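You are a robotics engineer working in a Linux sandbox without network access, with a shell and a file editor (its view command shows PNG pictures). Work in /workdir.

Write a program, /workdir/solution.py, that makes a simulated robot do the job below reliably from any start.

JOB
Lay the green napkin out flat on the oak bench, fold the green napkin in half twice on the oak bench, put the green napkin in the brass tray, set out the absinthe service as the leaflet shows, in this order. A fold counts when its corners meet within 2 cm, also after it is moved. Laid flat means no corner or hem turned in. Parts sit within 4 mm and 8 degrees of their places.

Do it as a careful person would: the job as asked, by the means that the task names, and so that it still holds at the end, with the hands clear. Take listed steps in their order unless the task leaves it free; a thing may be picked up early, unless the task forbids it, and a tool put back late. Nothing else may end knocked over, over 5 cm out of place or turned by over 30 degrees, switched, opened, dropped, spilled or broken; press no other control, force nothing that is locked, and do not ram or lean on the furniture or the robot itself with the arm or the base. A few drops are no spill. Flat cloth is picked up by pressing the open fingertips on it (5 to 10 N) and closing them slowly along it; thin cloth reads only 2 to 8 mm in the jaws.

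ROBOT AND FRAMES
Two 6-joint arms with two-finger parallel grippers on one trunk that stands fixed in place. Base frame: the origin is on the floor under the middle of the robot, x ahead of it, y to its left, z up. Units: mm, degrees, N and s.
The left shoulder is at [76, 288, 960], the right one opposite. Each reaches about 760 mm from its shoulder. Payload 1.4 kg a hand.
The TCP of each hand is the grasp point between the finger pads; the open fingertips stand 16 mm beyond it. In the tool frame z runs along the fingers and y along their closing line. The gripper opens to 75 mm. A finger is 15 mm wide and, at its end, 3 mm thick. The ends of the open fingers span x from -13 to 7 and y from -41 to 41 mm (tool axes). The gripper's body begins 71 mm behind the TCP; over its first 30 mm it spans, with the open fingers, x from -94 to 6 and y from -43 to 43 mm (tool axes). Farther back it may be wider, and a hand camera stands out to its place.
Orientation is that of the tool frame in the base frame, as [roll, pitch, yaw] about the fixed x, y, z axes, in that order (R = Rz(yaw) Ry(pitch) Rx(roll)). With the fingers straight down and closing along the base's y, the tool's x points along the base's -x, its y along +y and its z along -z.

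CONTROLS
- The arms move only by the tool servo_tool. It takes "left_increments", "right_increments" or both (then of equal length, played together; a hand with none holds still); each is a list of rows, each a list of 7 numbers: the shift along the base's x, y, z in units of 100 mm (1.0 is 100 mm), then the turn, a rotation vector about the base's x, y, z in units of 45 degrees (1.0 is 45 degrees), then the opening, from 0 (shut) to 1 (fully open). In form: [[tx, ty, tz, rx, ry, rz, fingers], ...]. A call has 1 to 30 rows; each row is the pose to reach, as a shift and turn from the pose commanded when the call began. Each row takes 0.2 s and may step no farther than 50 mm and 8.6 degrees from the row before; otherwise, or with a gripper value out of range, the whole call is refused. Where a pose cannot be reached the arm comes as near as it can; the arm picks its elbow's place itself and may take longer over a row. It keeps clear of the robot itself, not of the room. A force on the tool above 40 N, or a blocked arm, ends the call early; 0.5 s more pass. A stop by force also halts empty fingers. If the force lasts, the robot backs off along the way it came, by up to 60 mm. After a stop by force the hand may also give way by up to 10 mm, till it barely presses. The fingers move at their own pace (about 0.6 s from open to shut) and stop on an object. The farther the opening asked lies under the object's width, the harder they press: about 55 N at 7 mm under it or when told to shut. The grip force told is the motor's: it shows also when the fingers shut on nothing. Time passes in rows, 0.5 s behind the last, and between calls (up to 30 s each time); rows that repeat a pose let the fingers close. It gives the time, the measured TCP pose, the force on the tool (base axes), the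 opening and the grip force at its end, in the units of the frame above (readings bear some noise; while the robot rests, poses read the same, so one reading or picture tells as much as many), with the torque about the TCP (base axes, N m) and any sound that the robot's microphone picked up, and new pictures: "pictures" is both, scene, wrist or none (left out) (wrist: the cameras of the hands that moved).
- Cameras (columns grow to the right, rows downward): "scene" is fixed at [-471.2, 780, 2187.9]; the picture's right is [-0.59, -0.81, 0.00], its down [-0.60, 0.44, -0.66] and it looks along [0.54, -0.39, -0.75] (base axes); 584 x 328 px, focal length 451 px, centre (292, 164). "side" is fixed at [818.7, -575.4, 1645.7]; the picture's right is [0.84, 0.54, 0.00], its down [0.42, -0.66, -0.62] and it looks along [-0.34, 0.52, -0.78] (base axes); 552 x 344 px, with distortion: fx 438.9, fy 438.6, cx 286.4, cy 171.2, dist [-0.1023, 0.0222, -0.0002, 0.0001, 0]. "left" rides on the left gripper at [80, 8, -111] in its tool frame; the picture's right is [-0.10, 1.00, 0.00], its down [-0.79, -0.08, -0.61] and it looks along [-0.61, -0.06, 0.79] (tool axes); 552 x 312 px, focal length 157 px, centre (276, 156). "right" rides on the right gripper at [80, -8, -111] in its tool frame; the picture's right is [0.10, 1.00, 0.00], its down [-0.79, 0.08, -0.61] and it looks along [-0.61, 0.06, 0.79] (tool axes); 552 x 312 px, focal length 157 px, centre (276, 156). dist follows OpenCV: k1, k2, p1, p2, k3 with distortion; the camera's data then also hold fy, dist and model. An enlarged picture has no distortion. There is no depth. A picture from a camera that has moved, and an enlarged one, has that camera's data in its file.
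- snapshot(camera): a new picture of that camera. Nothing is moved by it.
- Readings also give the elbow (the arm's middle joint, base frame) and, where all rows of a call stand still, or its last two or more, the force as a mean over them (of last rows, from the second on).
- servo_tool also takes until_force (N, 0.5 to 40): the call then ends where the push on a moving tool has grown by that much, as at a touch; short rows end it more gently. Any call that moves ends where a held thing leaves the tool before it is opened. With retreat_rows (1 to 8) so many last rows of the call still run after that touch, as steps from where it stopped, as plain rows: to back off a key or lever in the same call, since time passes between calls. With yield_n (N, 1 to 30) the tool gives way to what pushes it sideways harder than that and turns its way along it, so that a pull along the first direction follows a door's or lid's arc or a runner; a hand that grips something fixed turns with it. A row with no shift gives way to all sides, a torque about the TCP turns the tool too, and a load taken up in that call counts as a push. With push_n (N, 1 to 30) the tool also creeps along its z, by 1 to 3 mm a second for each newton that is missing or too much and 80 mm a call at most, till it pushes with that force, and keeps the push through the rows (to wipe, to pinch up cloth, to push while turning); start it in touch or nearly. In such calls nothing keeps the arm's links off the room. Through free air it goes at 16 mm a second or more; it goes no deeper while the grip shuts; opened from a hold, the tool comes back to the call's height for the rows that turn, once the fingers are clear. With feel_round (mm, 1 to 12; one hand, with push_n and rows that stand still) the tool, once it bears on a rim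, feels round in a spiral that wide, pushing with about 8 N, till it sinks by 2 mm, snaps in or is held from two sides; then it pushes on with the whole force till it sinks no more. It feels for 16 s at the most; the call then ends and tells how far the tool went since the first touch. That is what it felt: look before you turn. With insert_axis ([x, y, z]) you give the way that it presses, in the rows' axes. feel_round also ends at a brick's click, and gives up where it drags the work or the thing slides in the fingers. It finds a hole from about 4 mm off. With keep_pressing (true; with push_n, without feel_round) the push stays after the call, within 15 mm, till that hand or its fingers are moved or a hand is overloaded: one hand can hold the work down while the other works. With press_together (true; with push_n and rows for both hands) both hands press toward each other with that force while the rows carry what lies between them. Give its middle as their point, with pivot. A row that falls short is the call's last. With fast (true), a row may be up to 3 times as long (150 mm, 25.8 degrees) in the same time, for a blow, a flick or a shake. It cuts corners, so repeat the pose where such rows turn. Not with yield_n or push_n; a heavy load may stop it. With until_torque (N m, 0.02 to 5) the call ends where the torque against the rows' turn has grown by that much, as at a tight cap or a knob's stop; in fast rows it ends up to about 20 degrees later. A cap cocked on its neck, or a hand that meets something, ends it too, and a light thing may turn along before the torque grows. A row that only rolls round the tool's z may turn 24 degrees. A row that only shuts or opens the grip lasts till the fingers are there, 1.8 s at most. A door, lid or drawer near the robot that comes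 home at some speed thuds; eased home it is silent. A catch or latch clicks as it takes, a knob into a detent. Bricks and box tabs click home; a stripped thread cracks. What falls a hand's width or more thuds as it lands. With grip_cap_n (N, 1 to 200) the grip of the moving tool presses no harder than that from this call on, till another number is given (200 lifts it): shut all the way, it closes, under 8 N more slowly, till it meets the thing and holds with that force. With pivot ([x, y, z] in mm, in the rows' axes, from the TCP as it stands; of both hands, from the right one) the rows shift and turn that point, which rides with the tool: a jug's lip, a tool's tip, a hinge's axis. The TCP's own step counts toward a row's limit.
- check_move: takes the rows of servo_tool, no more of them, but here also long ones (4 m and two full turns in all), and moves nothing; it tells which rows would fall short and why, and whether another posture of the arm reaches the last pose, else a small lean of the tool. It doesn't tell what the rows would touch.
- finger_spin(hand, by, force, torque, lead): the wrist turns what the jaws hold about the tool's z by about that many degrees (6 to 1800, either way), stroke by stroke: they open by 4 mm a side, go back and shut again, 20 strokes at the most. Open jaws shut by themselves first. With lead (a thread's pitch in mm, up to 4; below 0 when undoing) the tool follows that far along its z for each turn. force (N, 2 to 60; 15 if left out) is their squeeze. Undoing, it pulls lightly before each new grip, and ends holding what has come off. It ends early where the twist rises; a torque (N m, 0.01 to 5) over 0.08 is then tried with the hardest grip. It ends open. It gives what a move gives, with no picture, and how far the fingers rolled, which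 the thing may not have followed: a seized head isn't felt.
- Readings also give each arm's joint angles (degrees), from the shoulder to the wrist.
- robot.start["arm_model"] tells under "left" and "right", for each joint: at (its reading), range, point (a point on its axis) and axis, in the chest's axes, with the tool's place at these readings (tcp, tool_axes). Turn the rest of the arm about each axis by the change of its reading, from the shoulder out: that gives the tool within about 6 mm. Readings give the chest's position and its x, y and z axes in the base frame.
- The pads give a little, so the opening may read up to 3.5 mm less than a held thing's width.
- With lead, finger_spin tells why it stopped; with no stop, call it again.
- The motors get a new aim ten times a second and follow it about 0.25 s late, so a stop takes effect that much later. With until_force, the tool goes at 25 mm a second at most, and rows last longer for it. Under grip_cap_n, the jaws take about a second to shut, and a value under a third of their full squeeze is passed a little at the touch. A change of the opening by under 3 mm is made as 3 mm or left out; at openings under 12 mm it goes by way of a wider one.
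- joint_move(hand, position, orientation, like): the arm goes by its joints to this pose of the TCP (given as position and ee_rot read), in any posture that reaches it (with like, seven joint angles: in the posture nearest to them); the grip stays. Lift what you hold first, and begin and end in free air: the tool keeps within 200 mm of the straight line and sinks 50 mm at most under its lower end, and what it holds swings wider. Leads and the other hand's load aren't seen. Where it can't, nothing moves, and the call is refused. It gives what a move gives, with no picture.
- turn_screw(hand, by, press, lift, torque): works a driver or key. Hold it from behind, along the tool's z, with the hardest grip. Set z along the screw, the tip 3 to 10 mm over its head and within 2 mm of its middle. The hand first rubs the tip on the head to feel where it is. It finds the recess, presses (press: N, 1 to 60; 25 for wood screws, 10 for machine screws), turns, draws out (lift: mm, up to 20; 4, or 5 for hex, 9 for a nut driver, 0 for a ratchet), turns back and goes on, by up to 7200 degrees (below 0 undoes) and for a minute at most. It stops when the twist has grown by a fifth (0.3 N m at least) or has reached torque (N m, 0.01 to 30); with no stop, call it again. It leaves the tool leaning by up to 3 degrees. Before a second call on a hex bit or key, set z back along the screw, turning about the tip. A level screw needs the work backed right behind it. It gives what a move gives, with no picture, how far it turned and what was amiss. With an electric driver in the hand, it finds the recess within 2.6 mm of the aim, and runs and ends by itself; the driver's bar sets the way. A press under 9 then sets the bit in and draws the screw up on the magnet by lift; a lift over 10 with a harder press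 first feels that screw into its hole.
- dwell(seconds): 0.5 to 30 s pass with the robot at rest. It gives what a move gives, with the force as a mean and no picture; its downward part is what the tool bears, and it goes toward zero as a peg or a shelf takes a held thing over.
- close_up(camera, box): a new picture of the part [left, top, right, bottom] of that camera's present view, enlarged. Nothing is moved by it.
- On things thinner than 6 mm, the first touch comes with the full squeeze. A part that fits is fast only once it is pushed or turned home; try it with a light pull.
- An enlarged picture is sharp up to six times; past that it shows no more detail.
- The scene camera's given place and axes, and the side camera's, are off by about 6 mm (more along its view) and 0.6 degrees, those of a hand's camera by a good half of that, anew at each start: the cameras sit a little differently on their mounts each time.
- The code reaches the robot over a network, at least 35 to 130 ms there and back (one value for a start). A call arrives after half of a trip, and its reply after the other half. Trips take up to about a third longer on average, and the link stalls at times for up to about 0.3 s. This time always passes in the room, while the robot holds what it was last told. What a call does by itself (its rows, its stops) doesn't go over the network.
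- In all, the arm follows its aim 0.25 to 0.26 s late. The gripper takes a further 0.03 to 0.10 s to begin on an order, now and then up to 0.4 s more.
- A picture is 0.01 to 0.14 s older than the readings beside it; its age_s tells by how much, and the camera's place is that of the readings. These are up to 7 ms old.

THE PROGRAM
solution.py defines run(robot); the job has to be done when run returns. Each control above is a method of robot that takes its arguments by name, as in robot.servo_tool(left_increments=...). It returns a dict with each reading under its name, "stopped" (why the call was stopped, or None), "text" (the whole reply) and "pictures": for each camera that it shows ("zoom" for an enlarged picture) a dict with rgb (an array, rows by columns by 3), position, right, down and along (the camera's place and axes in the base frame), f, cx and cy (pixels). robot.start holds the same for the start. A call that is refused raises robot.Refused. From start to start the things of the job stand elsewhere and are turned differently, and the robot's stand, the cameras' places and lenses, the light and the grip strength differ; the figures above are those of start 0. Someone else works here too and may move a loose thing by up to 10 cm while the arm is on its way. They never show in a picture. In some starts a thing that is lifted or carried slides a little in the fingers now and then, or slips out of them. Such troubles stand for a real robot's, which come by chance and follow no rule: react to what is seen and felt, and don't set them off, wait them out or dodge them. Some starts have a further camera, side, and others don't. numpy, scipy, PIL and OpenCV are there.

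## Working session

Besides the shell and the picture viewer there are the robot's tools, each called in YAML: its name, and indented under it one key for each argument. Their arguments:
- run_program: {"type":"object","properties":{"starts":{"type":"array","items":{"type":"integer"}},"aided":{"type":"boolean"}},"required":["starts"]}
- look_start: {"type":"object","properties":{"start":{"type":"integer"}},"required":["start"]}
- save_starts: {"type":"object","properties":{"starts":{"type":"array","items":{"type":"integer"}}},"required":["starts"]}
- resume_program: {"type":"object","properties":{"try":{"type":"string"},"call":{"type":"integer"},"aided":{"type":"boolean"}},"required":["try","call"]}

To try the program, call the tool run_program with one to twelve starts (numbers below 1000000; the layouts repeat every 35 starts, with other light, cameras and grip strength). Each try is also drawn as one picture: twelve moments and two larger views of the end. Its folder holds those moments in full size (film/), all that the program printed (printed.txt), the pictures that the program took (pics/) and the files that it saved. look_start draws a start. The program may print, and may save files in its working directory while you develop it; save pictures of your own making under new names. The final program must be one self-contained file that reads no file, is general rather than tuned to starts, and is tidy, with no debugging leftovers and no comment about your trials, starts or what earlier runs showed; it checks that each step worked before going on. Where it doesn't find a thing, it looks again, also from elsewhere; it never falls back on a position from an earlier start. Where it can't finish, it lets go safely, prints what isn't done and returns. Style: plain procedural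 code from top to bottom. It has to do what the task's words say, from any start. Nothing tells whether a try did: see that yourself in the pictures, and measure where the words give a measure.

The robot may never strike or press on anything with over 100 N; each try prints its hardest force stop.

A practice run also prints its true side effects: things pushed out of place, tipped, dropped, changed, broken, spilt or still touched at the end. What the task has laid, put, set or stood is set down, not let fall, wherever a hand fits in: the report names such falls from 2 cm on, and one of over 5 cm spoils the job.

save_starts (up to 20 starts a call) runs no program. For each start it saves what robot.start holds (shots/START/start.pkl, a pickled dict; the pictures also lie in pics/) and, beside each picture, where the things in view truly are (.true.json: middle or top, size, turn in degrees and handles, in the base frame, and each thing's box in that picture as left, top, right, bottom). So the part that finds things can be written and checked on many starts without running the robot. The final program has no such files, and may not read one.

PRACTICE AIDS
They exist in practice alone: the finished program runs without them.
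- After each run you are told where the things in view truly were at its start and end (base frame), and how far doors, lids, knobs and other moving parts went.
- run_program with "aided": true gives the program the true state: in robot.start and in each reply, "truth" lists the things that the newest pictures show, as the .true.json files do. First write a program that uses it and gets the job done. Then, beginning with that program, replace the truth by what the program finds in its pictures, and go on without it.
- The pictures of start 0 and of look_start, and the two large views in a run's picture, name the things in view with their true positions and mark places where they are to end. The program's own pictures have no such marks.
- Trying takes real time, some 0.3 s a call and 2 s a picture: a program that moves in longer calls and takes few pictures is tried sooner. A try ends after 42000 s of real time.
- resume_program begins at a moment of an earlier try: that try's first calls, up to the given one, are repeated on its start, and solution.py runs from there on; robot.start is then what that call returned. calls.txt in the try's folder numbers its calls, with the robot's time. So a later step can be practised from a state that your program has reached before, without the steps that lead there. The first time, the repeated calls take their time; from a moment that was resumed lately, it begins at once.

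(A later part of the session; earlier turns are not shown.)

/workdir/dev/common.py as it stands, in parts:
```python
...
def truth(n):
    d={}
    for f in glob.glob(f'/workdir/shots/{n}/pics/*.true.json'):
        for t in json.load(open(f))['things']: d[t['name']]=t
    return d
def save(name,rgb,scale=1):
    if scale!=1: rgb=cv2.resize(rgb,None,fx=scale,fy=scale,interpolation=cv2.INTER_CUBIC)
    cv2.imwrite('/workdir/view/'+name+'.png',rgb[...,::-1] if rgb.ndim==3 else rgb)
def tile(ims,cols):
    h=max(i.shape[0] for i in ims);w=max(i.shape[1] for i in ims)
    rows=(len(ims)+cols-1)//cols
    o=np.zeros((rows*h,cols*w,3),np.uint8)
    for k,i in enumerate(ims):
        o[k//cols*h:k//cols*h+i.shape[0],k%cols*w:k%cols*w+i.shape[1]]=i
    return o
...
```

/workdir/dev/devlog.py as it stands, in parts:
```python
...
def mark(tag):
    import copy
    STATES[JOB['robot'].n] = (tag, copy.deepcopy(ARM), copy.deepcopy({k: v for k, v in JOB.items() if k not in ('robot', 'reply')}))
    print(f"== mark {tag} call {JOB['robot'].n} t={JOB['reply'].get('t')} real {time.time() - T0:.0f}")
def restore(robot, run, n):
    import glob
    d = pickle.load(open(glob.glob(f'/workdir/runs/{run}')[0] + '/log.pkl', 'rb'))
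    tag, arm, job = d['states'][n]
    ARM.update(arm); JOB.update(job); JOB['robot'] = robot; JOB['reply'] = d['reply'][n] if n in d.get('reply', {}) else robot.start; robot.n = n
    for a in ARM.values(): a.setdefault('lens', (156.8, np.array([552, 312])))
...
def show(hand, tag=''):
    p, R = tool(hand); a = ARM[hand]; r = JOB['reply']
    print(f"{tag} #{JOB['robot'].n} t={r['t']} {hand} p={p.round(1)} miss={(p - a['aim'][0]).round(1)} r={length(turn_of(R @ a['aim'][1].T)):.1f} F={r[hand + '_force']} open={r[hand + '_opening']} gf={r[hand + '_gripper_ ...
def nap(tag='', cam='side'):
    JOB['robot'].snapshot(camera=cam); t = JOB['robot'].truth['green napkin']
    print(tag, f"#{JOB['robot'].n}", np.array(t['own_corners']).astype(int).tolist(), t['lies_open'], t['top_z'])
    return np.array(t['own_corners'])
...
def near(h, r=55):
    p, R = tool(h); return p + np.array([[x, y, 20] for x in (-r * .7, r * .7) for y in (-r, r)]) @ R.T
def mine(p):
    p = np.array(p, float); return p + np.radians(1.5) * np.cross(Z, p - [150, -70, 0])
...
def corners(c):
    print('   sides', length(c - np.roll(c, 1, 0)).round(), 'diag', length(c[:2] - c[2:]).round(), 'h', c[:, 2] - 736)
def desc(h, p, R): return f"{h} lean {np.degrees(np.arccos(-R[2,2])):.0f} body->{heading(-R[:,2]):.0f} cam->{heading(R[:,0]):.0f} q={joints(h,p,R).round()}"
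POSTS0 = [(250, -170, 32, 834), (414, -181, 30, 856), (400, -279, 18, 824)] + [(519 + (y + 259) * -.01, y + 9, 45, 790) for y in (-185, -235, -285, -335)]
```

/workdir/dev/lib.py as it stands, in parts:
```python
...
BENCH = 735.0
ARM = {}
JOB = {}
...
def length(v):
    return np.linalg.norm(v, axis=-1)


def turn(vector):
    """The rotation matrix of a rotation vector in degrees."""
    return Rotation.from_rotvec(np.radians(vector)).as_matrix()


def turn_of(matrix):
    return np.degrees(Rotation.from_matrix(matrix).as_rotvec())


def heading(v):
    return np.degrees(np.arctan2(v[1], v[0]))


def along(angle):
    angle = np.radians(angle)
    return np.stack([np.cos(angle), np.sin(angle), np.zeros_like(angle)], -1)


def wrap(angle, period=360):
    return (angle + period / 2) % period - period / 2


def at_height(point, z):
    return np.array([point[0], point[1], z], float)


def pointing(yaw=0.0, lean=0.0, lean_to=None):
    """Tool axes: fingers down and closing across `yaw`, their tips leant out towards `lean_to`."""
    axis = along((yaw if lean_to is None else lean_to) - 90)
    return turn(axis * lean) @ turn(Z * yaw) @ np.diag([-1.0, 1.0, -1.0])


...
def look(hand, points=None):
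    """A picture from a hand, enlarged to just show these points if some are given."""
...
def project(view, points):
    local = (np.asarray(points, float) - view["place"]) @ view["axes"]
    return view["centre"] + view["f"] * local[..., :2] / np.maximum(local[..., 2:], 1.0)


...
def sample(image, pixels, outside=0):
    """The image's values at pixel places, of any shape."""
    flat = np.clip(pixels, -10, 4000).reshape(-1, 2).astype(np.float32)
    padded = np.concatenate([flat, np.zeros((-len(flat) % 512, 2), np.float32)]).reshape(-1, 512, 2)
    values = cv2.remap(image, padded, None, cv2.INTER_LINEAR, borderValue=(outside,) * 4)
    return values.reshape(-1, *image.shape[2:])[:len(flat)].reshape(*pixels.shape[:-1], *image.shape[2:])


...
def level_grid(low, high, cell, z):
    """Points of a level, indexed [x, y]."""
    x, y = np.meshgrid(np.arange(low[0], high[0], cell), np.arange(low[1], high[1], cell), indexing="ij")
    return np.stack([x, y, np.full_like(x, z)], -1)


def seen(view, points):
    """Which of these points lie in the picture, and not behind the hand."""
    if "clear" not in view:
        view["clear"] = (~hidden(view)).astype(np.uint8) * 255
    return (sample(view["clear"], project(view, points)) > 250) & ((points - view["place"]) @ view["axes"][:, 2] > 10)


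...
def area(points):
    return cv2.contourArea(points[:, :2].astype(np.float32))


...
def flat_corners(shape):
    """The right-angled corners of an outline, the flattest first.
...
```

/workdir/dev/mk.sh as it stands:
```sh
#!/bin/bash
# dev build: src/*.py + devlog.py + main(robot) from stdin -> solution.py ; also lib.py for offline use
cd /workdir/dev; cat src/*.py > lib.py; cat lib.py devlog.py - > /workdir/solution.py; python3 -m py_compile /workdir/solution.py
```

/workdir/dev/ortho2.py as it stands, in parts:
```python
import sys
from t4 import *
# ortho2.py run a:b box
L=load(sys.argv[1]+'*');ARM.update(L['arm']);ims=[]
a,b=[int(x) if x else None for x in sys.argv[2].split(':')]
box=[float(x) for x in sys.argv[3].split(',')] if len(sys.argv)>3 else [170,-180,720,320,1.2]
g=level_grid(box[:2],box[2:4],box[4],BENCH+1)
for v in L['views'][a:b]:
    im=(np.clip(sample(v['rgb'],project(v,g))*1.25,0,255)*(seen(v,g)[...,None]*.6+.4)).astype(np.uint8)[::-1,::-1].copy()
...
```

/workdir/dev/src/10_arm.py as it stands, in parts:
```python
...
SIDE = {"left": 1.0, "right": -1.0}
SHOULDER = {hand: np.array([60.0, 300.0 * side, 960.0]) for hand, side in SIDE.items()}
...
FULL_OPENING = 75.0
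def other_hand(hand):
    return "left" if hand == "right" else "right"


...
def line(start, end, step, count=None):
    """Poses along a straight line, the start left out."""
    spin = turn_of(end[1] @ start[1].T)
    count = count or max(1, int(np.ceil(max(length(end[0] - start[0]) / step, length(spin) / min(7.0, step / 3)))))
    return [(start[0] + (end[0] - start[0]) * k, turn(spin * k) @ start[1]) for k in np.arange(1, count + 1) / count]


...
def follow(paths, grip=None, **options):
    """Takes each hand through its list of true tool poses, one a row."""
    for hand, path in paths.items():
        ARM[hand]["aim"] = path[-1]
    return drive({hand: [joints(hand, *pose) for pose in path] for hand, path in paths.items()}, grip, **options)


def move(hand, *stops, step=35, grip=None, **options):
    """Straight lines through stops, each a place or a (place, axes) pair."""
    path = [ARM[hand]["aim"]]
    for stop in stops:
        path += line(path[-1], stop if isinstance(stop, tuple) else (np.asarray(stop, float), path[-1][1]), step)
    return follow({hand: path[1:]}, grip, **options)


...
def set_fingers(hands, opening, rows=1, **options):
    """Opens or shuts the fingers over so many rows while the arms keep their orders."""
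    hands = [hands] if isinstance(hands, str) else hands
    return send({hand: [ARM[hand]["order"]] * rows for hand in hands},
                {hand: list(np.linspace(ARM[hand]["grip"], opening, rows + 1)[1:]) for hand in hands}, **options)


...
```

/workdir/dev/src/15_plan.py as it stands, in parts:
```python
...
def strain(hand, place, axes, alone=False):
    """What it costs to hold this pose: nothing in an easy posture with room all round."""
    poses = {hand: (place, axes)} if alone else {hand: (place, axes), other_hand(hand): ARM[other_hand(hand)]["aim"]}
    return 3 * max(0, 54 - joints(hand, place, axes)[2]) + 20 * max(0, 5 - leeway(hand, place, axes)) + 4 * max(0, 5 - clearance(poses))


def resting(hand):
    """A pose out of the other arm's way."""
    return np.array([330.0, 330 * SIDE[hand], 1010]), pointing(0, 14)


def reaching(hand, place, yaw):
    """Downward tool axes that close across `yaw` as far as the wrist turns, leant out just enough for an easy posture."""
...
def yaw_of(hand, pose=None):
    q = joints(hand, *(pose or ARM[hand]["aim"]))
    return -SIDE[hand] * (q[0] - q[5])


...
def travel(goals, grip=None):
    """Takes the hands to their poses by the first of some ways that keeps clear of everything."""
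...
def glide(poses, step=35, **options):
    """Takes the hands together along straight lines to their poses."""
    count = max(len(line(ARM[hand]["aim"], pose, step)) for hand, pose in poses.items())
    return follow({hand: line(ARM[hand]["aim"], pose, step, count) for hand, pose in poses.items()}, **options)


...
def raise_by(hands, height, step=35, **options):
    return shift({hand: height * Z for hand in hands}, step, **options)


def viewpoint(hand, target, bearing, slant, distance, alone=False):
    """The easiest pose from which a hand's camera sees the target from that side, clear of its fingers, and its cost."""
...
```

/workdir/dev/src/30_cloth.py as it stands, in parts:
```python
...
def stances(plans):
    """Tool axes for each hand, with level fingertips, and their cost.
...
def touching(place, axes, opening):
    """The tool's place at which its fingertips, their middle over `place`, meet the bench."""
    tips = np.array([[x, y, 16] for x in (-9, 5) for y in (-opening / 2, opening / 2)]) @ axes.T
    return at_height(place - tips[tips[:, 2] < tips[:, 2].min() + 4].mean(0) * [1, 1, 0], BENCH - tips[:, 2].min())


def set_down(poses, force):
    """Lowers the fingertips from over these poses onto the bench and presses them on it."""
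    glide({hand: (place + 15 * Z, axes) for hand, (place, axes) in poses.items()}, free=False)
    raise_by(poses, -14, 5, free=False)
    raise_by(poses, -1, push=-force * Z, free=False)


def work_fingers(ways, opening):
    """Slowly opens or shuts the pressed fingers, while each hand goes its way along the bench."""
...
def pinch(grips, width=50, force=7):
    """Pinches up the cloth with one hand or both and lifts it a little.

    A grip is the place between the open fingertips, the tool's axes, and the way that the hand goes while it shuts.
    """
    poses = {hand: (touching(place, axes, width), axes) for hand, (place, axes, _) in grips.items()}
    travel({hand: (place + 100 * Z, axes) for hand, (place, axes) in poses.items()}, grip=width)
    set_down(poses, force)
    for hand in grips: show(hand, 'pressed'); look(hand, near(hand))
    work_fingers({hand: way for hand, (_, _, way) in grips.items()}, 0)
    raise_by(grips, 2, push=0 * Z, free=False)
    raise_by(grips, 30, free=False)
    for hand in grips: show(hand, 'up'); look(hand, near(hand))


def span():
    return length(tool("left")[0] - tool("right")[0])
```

```bash
cd /workdir/dev; cat >> src/15_plan.py <<'E'


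def stand_back(*hands, grip=FULL_OPENING):
    travel({hand: resting(hand) for hand in hands}, grip)


def inspect(hand, points, count=3, slant=25, distance=300, first=None):
    """Enlarged pictures of these points from sides that lie as far apart as the arm can reach."""
    target = (np.min(points, axis=0) + np.max(points, axis=0)) / 2
    home = heading(SHOULDER[hand] - target) if first is None else first
    options = {side: viewpoint(hand, target, home + side, slant, distance) for side in range(-100, 101, 25)}
    limit = max(30, sorted(cost for _, cost in options.values())[count - 1])
    sides = [side for side, (_, cost) in options.items() if cost <= limit]
    views = []
    for k in np.linspace(0, len(sides) - 1, count).round().astype(int) if count > 1 else [np.argmin(np.abs(sides))]:
        travel({hand: options[sides[k]][0]}, FULL_OPENING)
        views.append(look(hand, points))
    return views


def square_round(middle, half):
    return np.array([at_height(middle, BENCH) + (x, y, 0) for x in (-half, half) for y in (-half, half)])
E
cat >> src/30_cloth.py <<'E'


def holds(hand):
    return ARM[hand]["opening"] > 0.3


def carry(stops, step=30, **options):
    """Takes the hands together through stops, each giving every hand a place and a yaw, or None to keep its yaw."""
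    paths = {hand: [] for hand in stops[0]}
    last = {hand: np.r_[ARM[hand]["aim"][0], yaw_of(hand)] for hand in paths}
    for stop in stops:
        goal = {hand: np.r_[place, last[hand][3] if yaw is None else yaw] for hand, (place, yaw) in stop.items()}
        count = 1 + int(max(max(length((goal[hand] - last[hand])[:3]) / step, abs(goal[hand][3] - last[hand][3]) / 7) for hand in paths))
        for hand in paths:
            paths[hand] += [(row[:3], reaching(hand, row[:3], row[3])) for row in np.linspace(last[hand], goal[hand], count + 1)[1:]]
        last = goal
    for hand, path in paths.items():
        lean = turn_of(ARM[hand]["aim"][1] @ reaching(hand, ARM[hand]["aim"][0], yaw_of(hand)).T)
        paths[hand] = [(place, turn(lean * max(0, 1 - (k + 1) / min(8, len(path)))) @ axes) for k, (place, axes) in enumerate(path)]
    return follow(paths, free=False, **options)


def facing(hand, way):
    """The yaw at which the finger on the side of the cloth's body stands towards this heading."""
    return wrap(way - 90 * ARM[hand]["inner"])


def pair(x, z, apart, yaws=(None, None)):
    """A stop for both hands, side by side over the lane."""
    return {hand: (np.array([x, JOB["lane"] + side * apart / 2, z]), yaw) for (hand, side), yaw in zip(SIDE.items(), yaws)}


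def stretch(x, z, apart, most=500):
    """Draws the hands apart till the cloth is taut between them. Returns its length there."""
    for apart in np.arange(apart + 25, most + 25, 25):
        carry([pair(x, z, apart)])
        print('   stretch', round(apart), round(span()), ARM['left']['opening'], ARM['right']['opening'])
        if apart - span() > 10:
            break
    return span()


def take_corners(corners, along_hem=None):
    """Pinches the cloth a little inside flat corners, so that their tips are not creased. Tells whether all are held."""
    spots, plans = {}, {}
    for hand, corner in corners.items():
        if along_hem:
            inward = corner["inward"] + 45 * np.sign(wrap(-90 * SIDE[hand] - corner["inward"]))
            spots[hand] = corner["tip"] + 46 * along(inward) + 17 * along(2 * corner["inward"] - inward), inward
        else:
            spots[hand] = corner["tip"] + 44 * along(corner["inward"]), corner["inward"]
        place, inward = spots[hand]
        plans[hand] = inward + np.array([0, -10, 10]), [(at_height(place, BENCH + 16), 0), (at_height(place, 900), wrap(-90 * SIDE[hand] - inward) * 0.6)]
    axes, cost = stances(plans)
    print('   take', round(cost), *[desc(h, at_height(spots[h][0], 751), axes[h]) for h in axes])
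    for hand, (place, inward) in spots.items():
        ARM[hand]["inner"] = np.sign(axes[hand][:, 1] @ along(inward))
    pinch({hand: (place, axes[hand], 0 * Z) for hand, (place, _) in spots.items()})
    return all(map(holds, corners))


def let_go(places, width=66):
    """Sets the held cloth down at these places and strokes the pinched ridges out flat with the opening fingers."""
    inward = {hand: heading(ARM[hand]["inner"] * ARM[hand]["aim"][1][:, 1]) for hand in places}
    poses = {}
    for hand, place in places.items():
        options = [pointing(inward[hand] - 90 * ARM[hand]["inner"] + spin, lean) for spin in (0, -15, 15, -30, 30) for lean in range(-36, 37, 6)]
        axes = min(options, key=lambda axes: strain(hand, at_height(place, BENCH + 16), axes) + length(turn_of(axes @ ARM[hand]["aim"][1].T)) / 2)
        poses[hand] = touching(place, axes, 0), axes
    glide({hand: (place + 22 * Z, axes) for hand, (place, axes) in poses.items()}, 20, free=False)
    set_down(poses, 4)
    work_fingers({hand: -ARM[hand]["inner"] * axes[:, 1] * width / 2 for hand, (_, axes) in poses.items()}, width)
    raise_by(places, 2, push=0 * Z, free=False)
    raise_by(places, 90)


def survey(middle, half=200):
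    """The napkin's outline, seen from four sides."""
    views = []
    for hand in SIDE:
        stand_back(other_hand(hand))
        views += inspect(hand, square_round(middle, half), 2, 25, 380)
    return outline(views)
E
python3 - <<'E'
s=open('/workdir/dev/src/30_cloth.py').read()
s=s.replace("    for hand in grips: show(hand, 'pressed'); look(hand, near(hand))\n","").replace("show(hand, 'up'); look(hand, near(hand))","show(hand, 'up')")
open('/workdir/dev/src/30_cloth.py','w').write(s)
s=open('/workdir/dev/devlog.py').read()
s+='''
_outline = outline
def outline(views, *a, **k):
    sh = _outline(views, *a, **k); low, high, cell = (170, -180), (720, 400), 1.5
    g = level_grid(low, high, cell, BENCH + 1)
    im = sum(np.clip(sample(v['rgb'], project(v, g)) * 1.2, 0, 255) * seen(v, g)[..., None] for v in views) / np.maximum(sum(seen(v, g) * 1. for v in views), 1)[..., None]
    im = im.astype(np.uint8)[::-1, ::-1].copy(); px = lambda p: (int((high[1] - p[1]) / cell), int((high[0] - p[0]) / cell)); tag = f"#{JOB['robot'].n}"
    if sh is not None:
        for p, gp in zip(*sh): cv2.circle(im, px(p), 0, (0, 0, 255) if gp < 3 else (0, 255, 255) if gp < 6 else (255, 255, 0) if gp < 12 else (255, 0, 0), -1)
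        for c in flat_corners(sh):
            cv2.line(im, px(c['tip']), px(c['tip'] + 30 * along(c['inward'])), (255, 255, 255), 1); cv2.putText(im, f"{c['fault']:.1f}", px(c['tip']), 0, .45, (255, 255, 255), 1)
        tag += f' area {area(sh[0]) / 370 ** 2:.2f}'
    t = JOB['robot'].truth.get('green napkin')
    if t:
        for k, c in enumerate(t['own_corners']): cv2.circle(im, px(mine(c) if JOB.get('mine') else c), 3, (255, 0, 255), 1); cv2.putText(im, f"{k}:{c[2] - 736:.0f}", np.add(px(c), (5, 14)), 0, .4, (255, 0, 255), 1)
    cv2.putText(im, tag, (3, 14), 0, .45, (255, 255, 0), 1); cv2.imwrite(f"o{JOB['robot'].n:04d}.png", im[..., ::-1])
    return sh
'''
open('/workdir/dev/devlog.py','w').write(s)
open('/workdir/dev/osheet.py','w').write('''import sys
from common import *
fs=[f for r in sys.argv[1].split(',') for d in sorted(glob.glob(f'/workdir/runs/{r}*')) for f in sorted(glob.glob(d+'/o0*.png'))[eval('slice('+(sys.argv[4] if len(sys.argv)>4 else 'None')+')')]]
sc=float(sys.argv[3]) if len(sys.argv)>3 else 1;ims=[]
for f in fs:
    im=cv2.imread(f)[...,::-1].copy();cv2.putText(im,f.split('/')[-2][4:],(3,im.shape[0]-6),0,.5,(255,255,0),1);ims.append(cv2.resize(im,None,fx=sc,fy=sc,interpolation=cv2.INTER_AREA))
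save('z',tile(ims,min(len(ims),int(sys.argv[2]) if len(sys.argv)>2 else 4)));print(len(fs))
''')
E
cat > m_unfold.py <<'E'
def slide_tray(c, yaw, way):
    h = 'left'; u = along(yaw); p = at_height(c - 121 * u, 735 + 16 + 8)
    R, cost = stances({h: ([yaw], [(p, 0), (p + way, 0)])}); R = R[h]
    travel({h: (p + 90 * Z, R)}, 30); move(h, p, step=15); set_fingers(h, 0, rows=4); show(h, 'rim')
    move(h, p + 3 * Z, free=False); move(h, p + way + 3 * Z, step=12, free=False); show(h, 'slid'); move(h, p + way, free=False)
    set_fingers(h, 30, rows=2); raise_by([h], 100)
def main(robot):
    restore(robot, '015_start0', 37); JOB.update(posts=POSTS0, lane=125, mine=1); JOB['bench hue'] = -0.27
    slide_tray(mine((439, 413, 735)), 88.5, np.array([-60, 70, 0.]))
    shape = survey((480, 110), 160); mark('heap')
    points = shape[0]; middle = points.mean(0)
    end = points[np.argmax((points - middle) @ along(60))]; inward = heading(middle - end); p = end + 30 * along(inward)
    R, cost = stances({'left': ([inward, inward + 20, inward - 20], [(at_height(p, 751), 0)])})
    stand_back('right'); pinch({'left': (p, R['left'], 0 * Z)}, 60, 4); ARM['left']['inner'] = np.sign(R['left'][1, 1]) * -1
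    L = JOB['lane']
    carry([{'left': ((400, L + 60, 1000), None)}, {'left': ((380, L, 1210), None)}, {'left': ((380, L - 110, 1210), None)}]); nap('hung'); mark('hung')
    carry([{'left': ((380, L - 110, 1195), None)}, {'left': ((380, L + 240, 880), None)}], step=25); nap('dragged')
    found = flat_corners(outline(inspect('right', square_round((380, L - 20), 130)))); print(found[:2]); mark('dragged')
    take_corners({'right': found[0]}); nap('Q'); mark('Q')
    carry([pair(380, 1080, 300, (-20, facing('right', 90)))]); apart = stretch(380, 1080, 300); nap('taut'); mark('taut')
    carry([pair(290, 1080, apart - 15), pair(290, 1030, apart - 15), pair(550, 790, apart - 15)], step=25); nap('triangle')
    set_fingers('left', 60, rows=3); raise_by(['left'], 90)
    found = flat_corners(outline(inspect('left', square_round((340, L), 150)))); print(found[:2]); mark('apex')
E
./mk.sh < m_unfold.py
```

```text
(no output)
```

resume_program:
  try: "015_start0"
  call: 37
  aided: true

```text
start 0: the program ran to its end; ended at 241 s after 62 calls; force stops 0; side effects: guest napkin is still touched; picture: runs/042_start0/film.png
truly, at the start (base frame, mm): green napkin middle [499.0, 104.0, 758.0], its own corners [[436.0, 115.0, 736.0], [488.0, -4.0, 736.0], [492.0, 109.0, 806.0], [510.0, 226.0, 736.0]], 18% lying open; oak bench top [587.0, 220.0, 735.0], turned -90.0 degrees; linen tray top [439.0, 413.0, 739.0], turned -93.0 degrees; walnut serving plank middle [515.0, -259.0, 766.0], turned -91.0 degrees; reservoir glass middle [247.0, -173.0, 789.0], turned 176.0 degrees; small carafe middle [411.0, -188.0, 800.0], turned -63.0 degrees; absinthe miniature middle [394.0, -285.0, 784.0], turned -148.0 degrees; dripper bowl middle [282.0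, -248.0, 756.0], turned -173.0 degrees; absinthe sugar cube middle [304.0, -149.0, 752.0], turned -151.0 degrees; carafe stopper middle [294.0, -391.0, 759.0], turned 71.0 degrees; stirrer middle [369.0, -371.0, 803.0], turned -91.0 degrees; absinthe board middle [401.0, -258.0, 753.0], turned -91.0 degrees; brass tray middle [439.0, 413.0, 746.0], turned -93.0 degrees
truly, at the end (base frame, mm): green napkin middle [510.0, 144.0, 745.0], its own corners [[280.0, 123.0, 736.0], [547.0, -69.0, 754.0], [626.0, 161.0, 736.0], [542.0, 318.0, 736.0]], 64% lying open; oak bench top [587.0, 220.0, 735.0], turned -90.0 degrees; linen tray top [399.0, 484.0, 739.0], turned -95.0 degrees; walnut serving plank middle [515.0, -259.0, 766.0], turned -91.0 degrees; reservoir glass middle [247.0, -173.0, 789.0], turned 176.0 degrees; small carafe middle [411.0, -188.0, 800.0], turned -63.0 degrees; absinthe miniature middle [394.0, -285.0, 784.0], turned -148.0 degrees; dripper bowl middle [282.0, -248.0, 756.0], turned -173.0 degrees; absinthe sugar cube middle [304.0, -149.0, 752.0], turned -151.0 degrees; carafe stopper middle [294.0, -391.0, 759.0], turned 71.0 degrees; stirrer middle [369.0, -371.0, 803.0], turned -91.0 degrees; absinthe board middle [401.0, -258.0, 753.0], turned -91.0 degrees; small wooden bin middle [753.0, -331.0, 772.0], turned -85.0 degrees
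rim #40 t=90.5 left p=[421.  308.7 756.9] miss=[-2.2  9.1 -2.1] r=2.6 F=[0.8, -2.2, 1.8] open=4.4 gf=54.8
slid #42 t=95.4 left p=[375.  372.2 760.6] miss=[11.8  2.6 -1.4] r=3.2 F=[2.1, -1.2, 0.0] open=4.4 gf=54.9
== mark heap call 56 t=130.6 real 89
up #64 t=154.8 left p=[523.1 216.5 784.7] miss=[ 2.5 -0.3  1.3] r=0.4 F=[0.3, -0.5, -2.4] open=2.2 gf=54.7
hung #66 [[328, 18, 870], [428, -2, 840], [386, -35, 1077], [412, 29, 1129]] 0.11 1234.0
== mark hung call 66 t=160.7 real 160
dragged #68 [[332, 194, 736], [417, 89, 737], [482, 278, 742], [409, 398, 825]] 0.25 902.0
[{'tip': array([408.95,  97.04, 736.  ]), 'inward': np.float64(147.19465244586982), 'runs': [np.int64(140), np.int64(89)], 'fault': np.float64(2.532754021369389), 'angle': np.float64(91.69822053434264), 'raised': [np.float64(3.8533811665886444), np.float64(4.526614031331027)]}, {'tip': array([335.42,  81.35, 736.  ]), 'inward': np.float64(68.78020585440412), 'runs': [np.int64(93), np.int64(29)], 'fault': np.float64(13.00464502116478), 'angle': np.float64(115.57587700539327), 'raised': [np.float64(5.839093103938948), np.float64(8.166771866209388)]}]
== mark dragged call 75 t=186.1 real 229
   take 15 right lean 30 body->-123 cam->-123 q=[53. 53. 84. 13. 88. -4.]
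up #82 t=204.1 right p=[371.1 118.3 785. ] miss=[1.1 0.5 1.6] r=0.6 F=[-0.2, -0.2, -1.7] open=2.0 gf=55.2
Q #83 [[334, 194, 736], [391, 105, 740], [485, 278, 742], [410, 398, 825]] 0.25 902.0
== mark Q call 83 t=204.1 real 278
   stretch 325 324 2.2 1.8
   stretch 350 346 2.2 1.8
   stretch 375 362 2.2 1.8
taut #88 [[349, 124, 811], [378, -69, 1042], [453, 150, 995], [423, 336, 1030]] 0.3 1108.0
== mark taut call 88 t=213.5 real 309
triangle #90 [[280, 123, 736], [546, -68, 755], [624, 161, 736], [540, 304, 736]] 0.6 812.0
   travel 2 3
[{'tip': array([281.06, 127.65, 736.  ]), 'inward': np.float64(8.222519535490038), 'runs': [np.int64(270), np.int64(166)], 'fault': np.float64(2.068972305603881), 'angle': np.float64(93.38267187232404), 'raised': [np.float64(3.09689998626709), np.float64(2.4506472559745234)]}, {'tip': array([646.7 , 304.44, 736.  ]), 'inward': np.float64(-149.41915948753504), 'runs': [np.int64(20), np.int64(20)], 'fault': np.float64(17.051463329396718), 'angle': np.float64(93.50868822944638), 'raised': [np.float64(30.0), np.float64(30.0)]}]
== mark apex call 99 t=241.0 real 385
```

```bash
cd /workdir/dev; python3 osheet.py 042
```

```text
3
```

View /workdir/view/z.png

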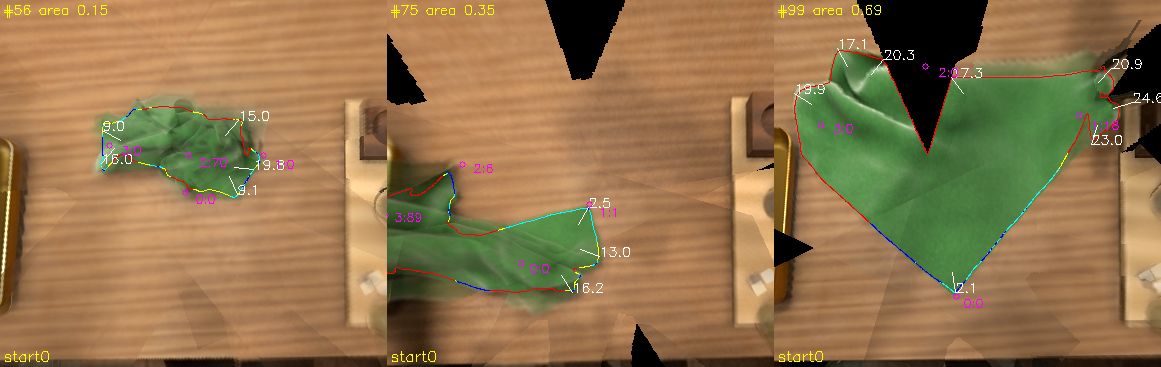

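```bash
cd /workdir; ls; ls dev dev/src; wc -l dev/src/*
```

```text
__pycache__
dev
pics
runs
shots
solution.py
start0
view
dev:
ba.py
ba2.py
base.py
common.py
devlog.py
free.pkl
lib.py
m_unfold.py
mk.sh
ortho.py
ortho2.py
osheet.py
sheet.py
src
t1.py
t10.py
t11.py
t12.py
t13.py
t14.py
t15.py
t16.py
t2.py
t3.py
t4.py
t5.py
t6.py
t7.py
t8.py
t9.py
tr0.pkl
tr1.pkl
tr2.pkl

dev/src:
00_head.py
10_arm.py
15_plan.py
20_cam.py
25_see_cloth.py
30_cloth.py
   64 dev/src/00_head.py
  284 dev/src/10_arm.py
  135 dev/src/15_plan.py
  264 dev/src/20_cam.py
   79 dev/src/25_see_cloth.py
  154 dev/src/30_cloth.py
  980 total
```

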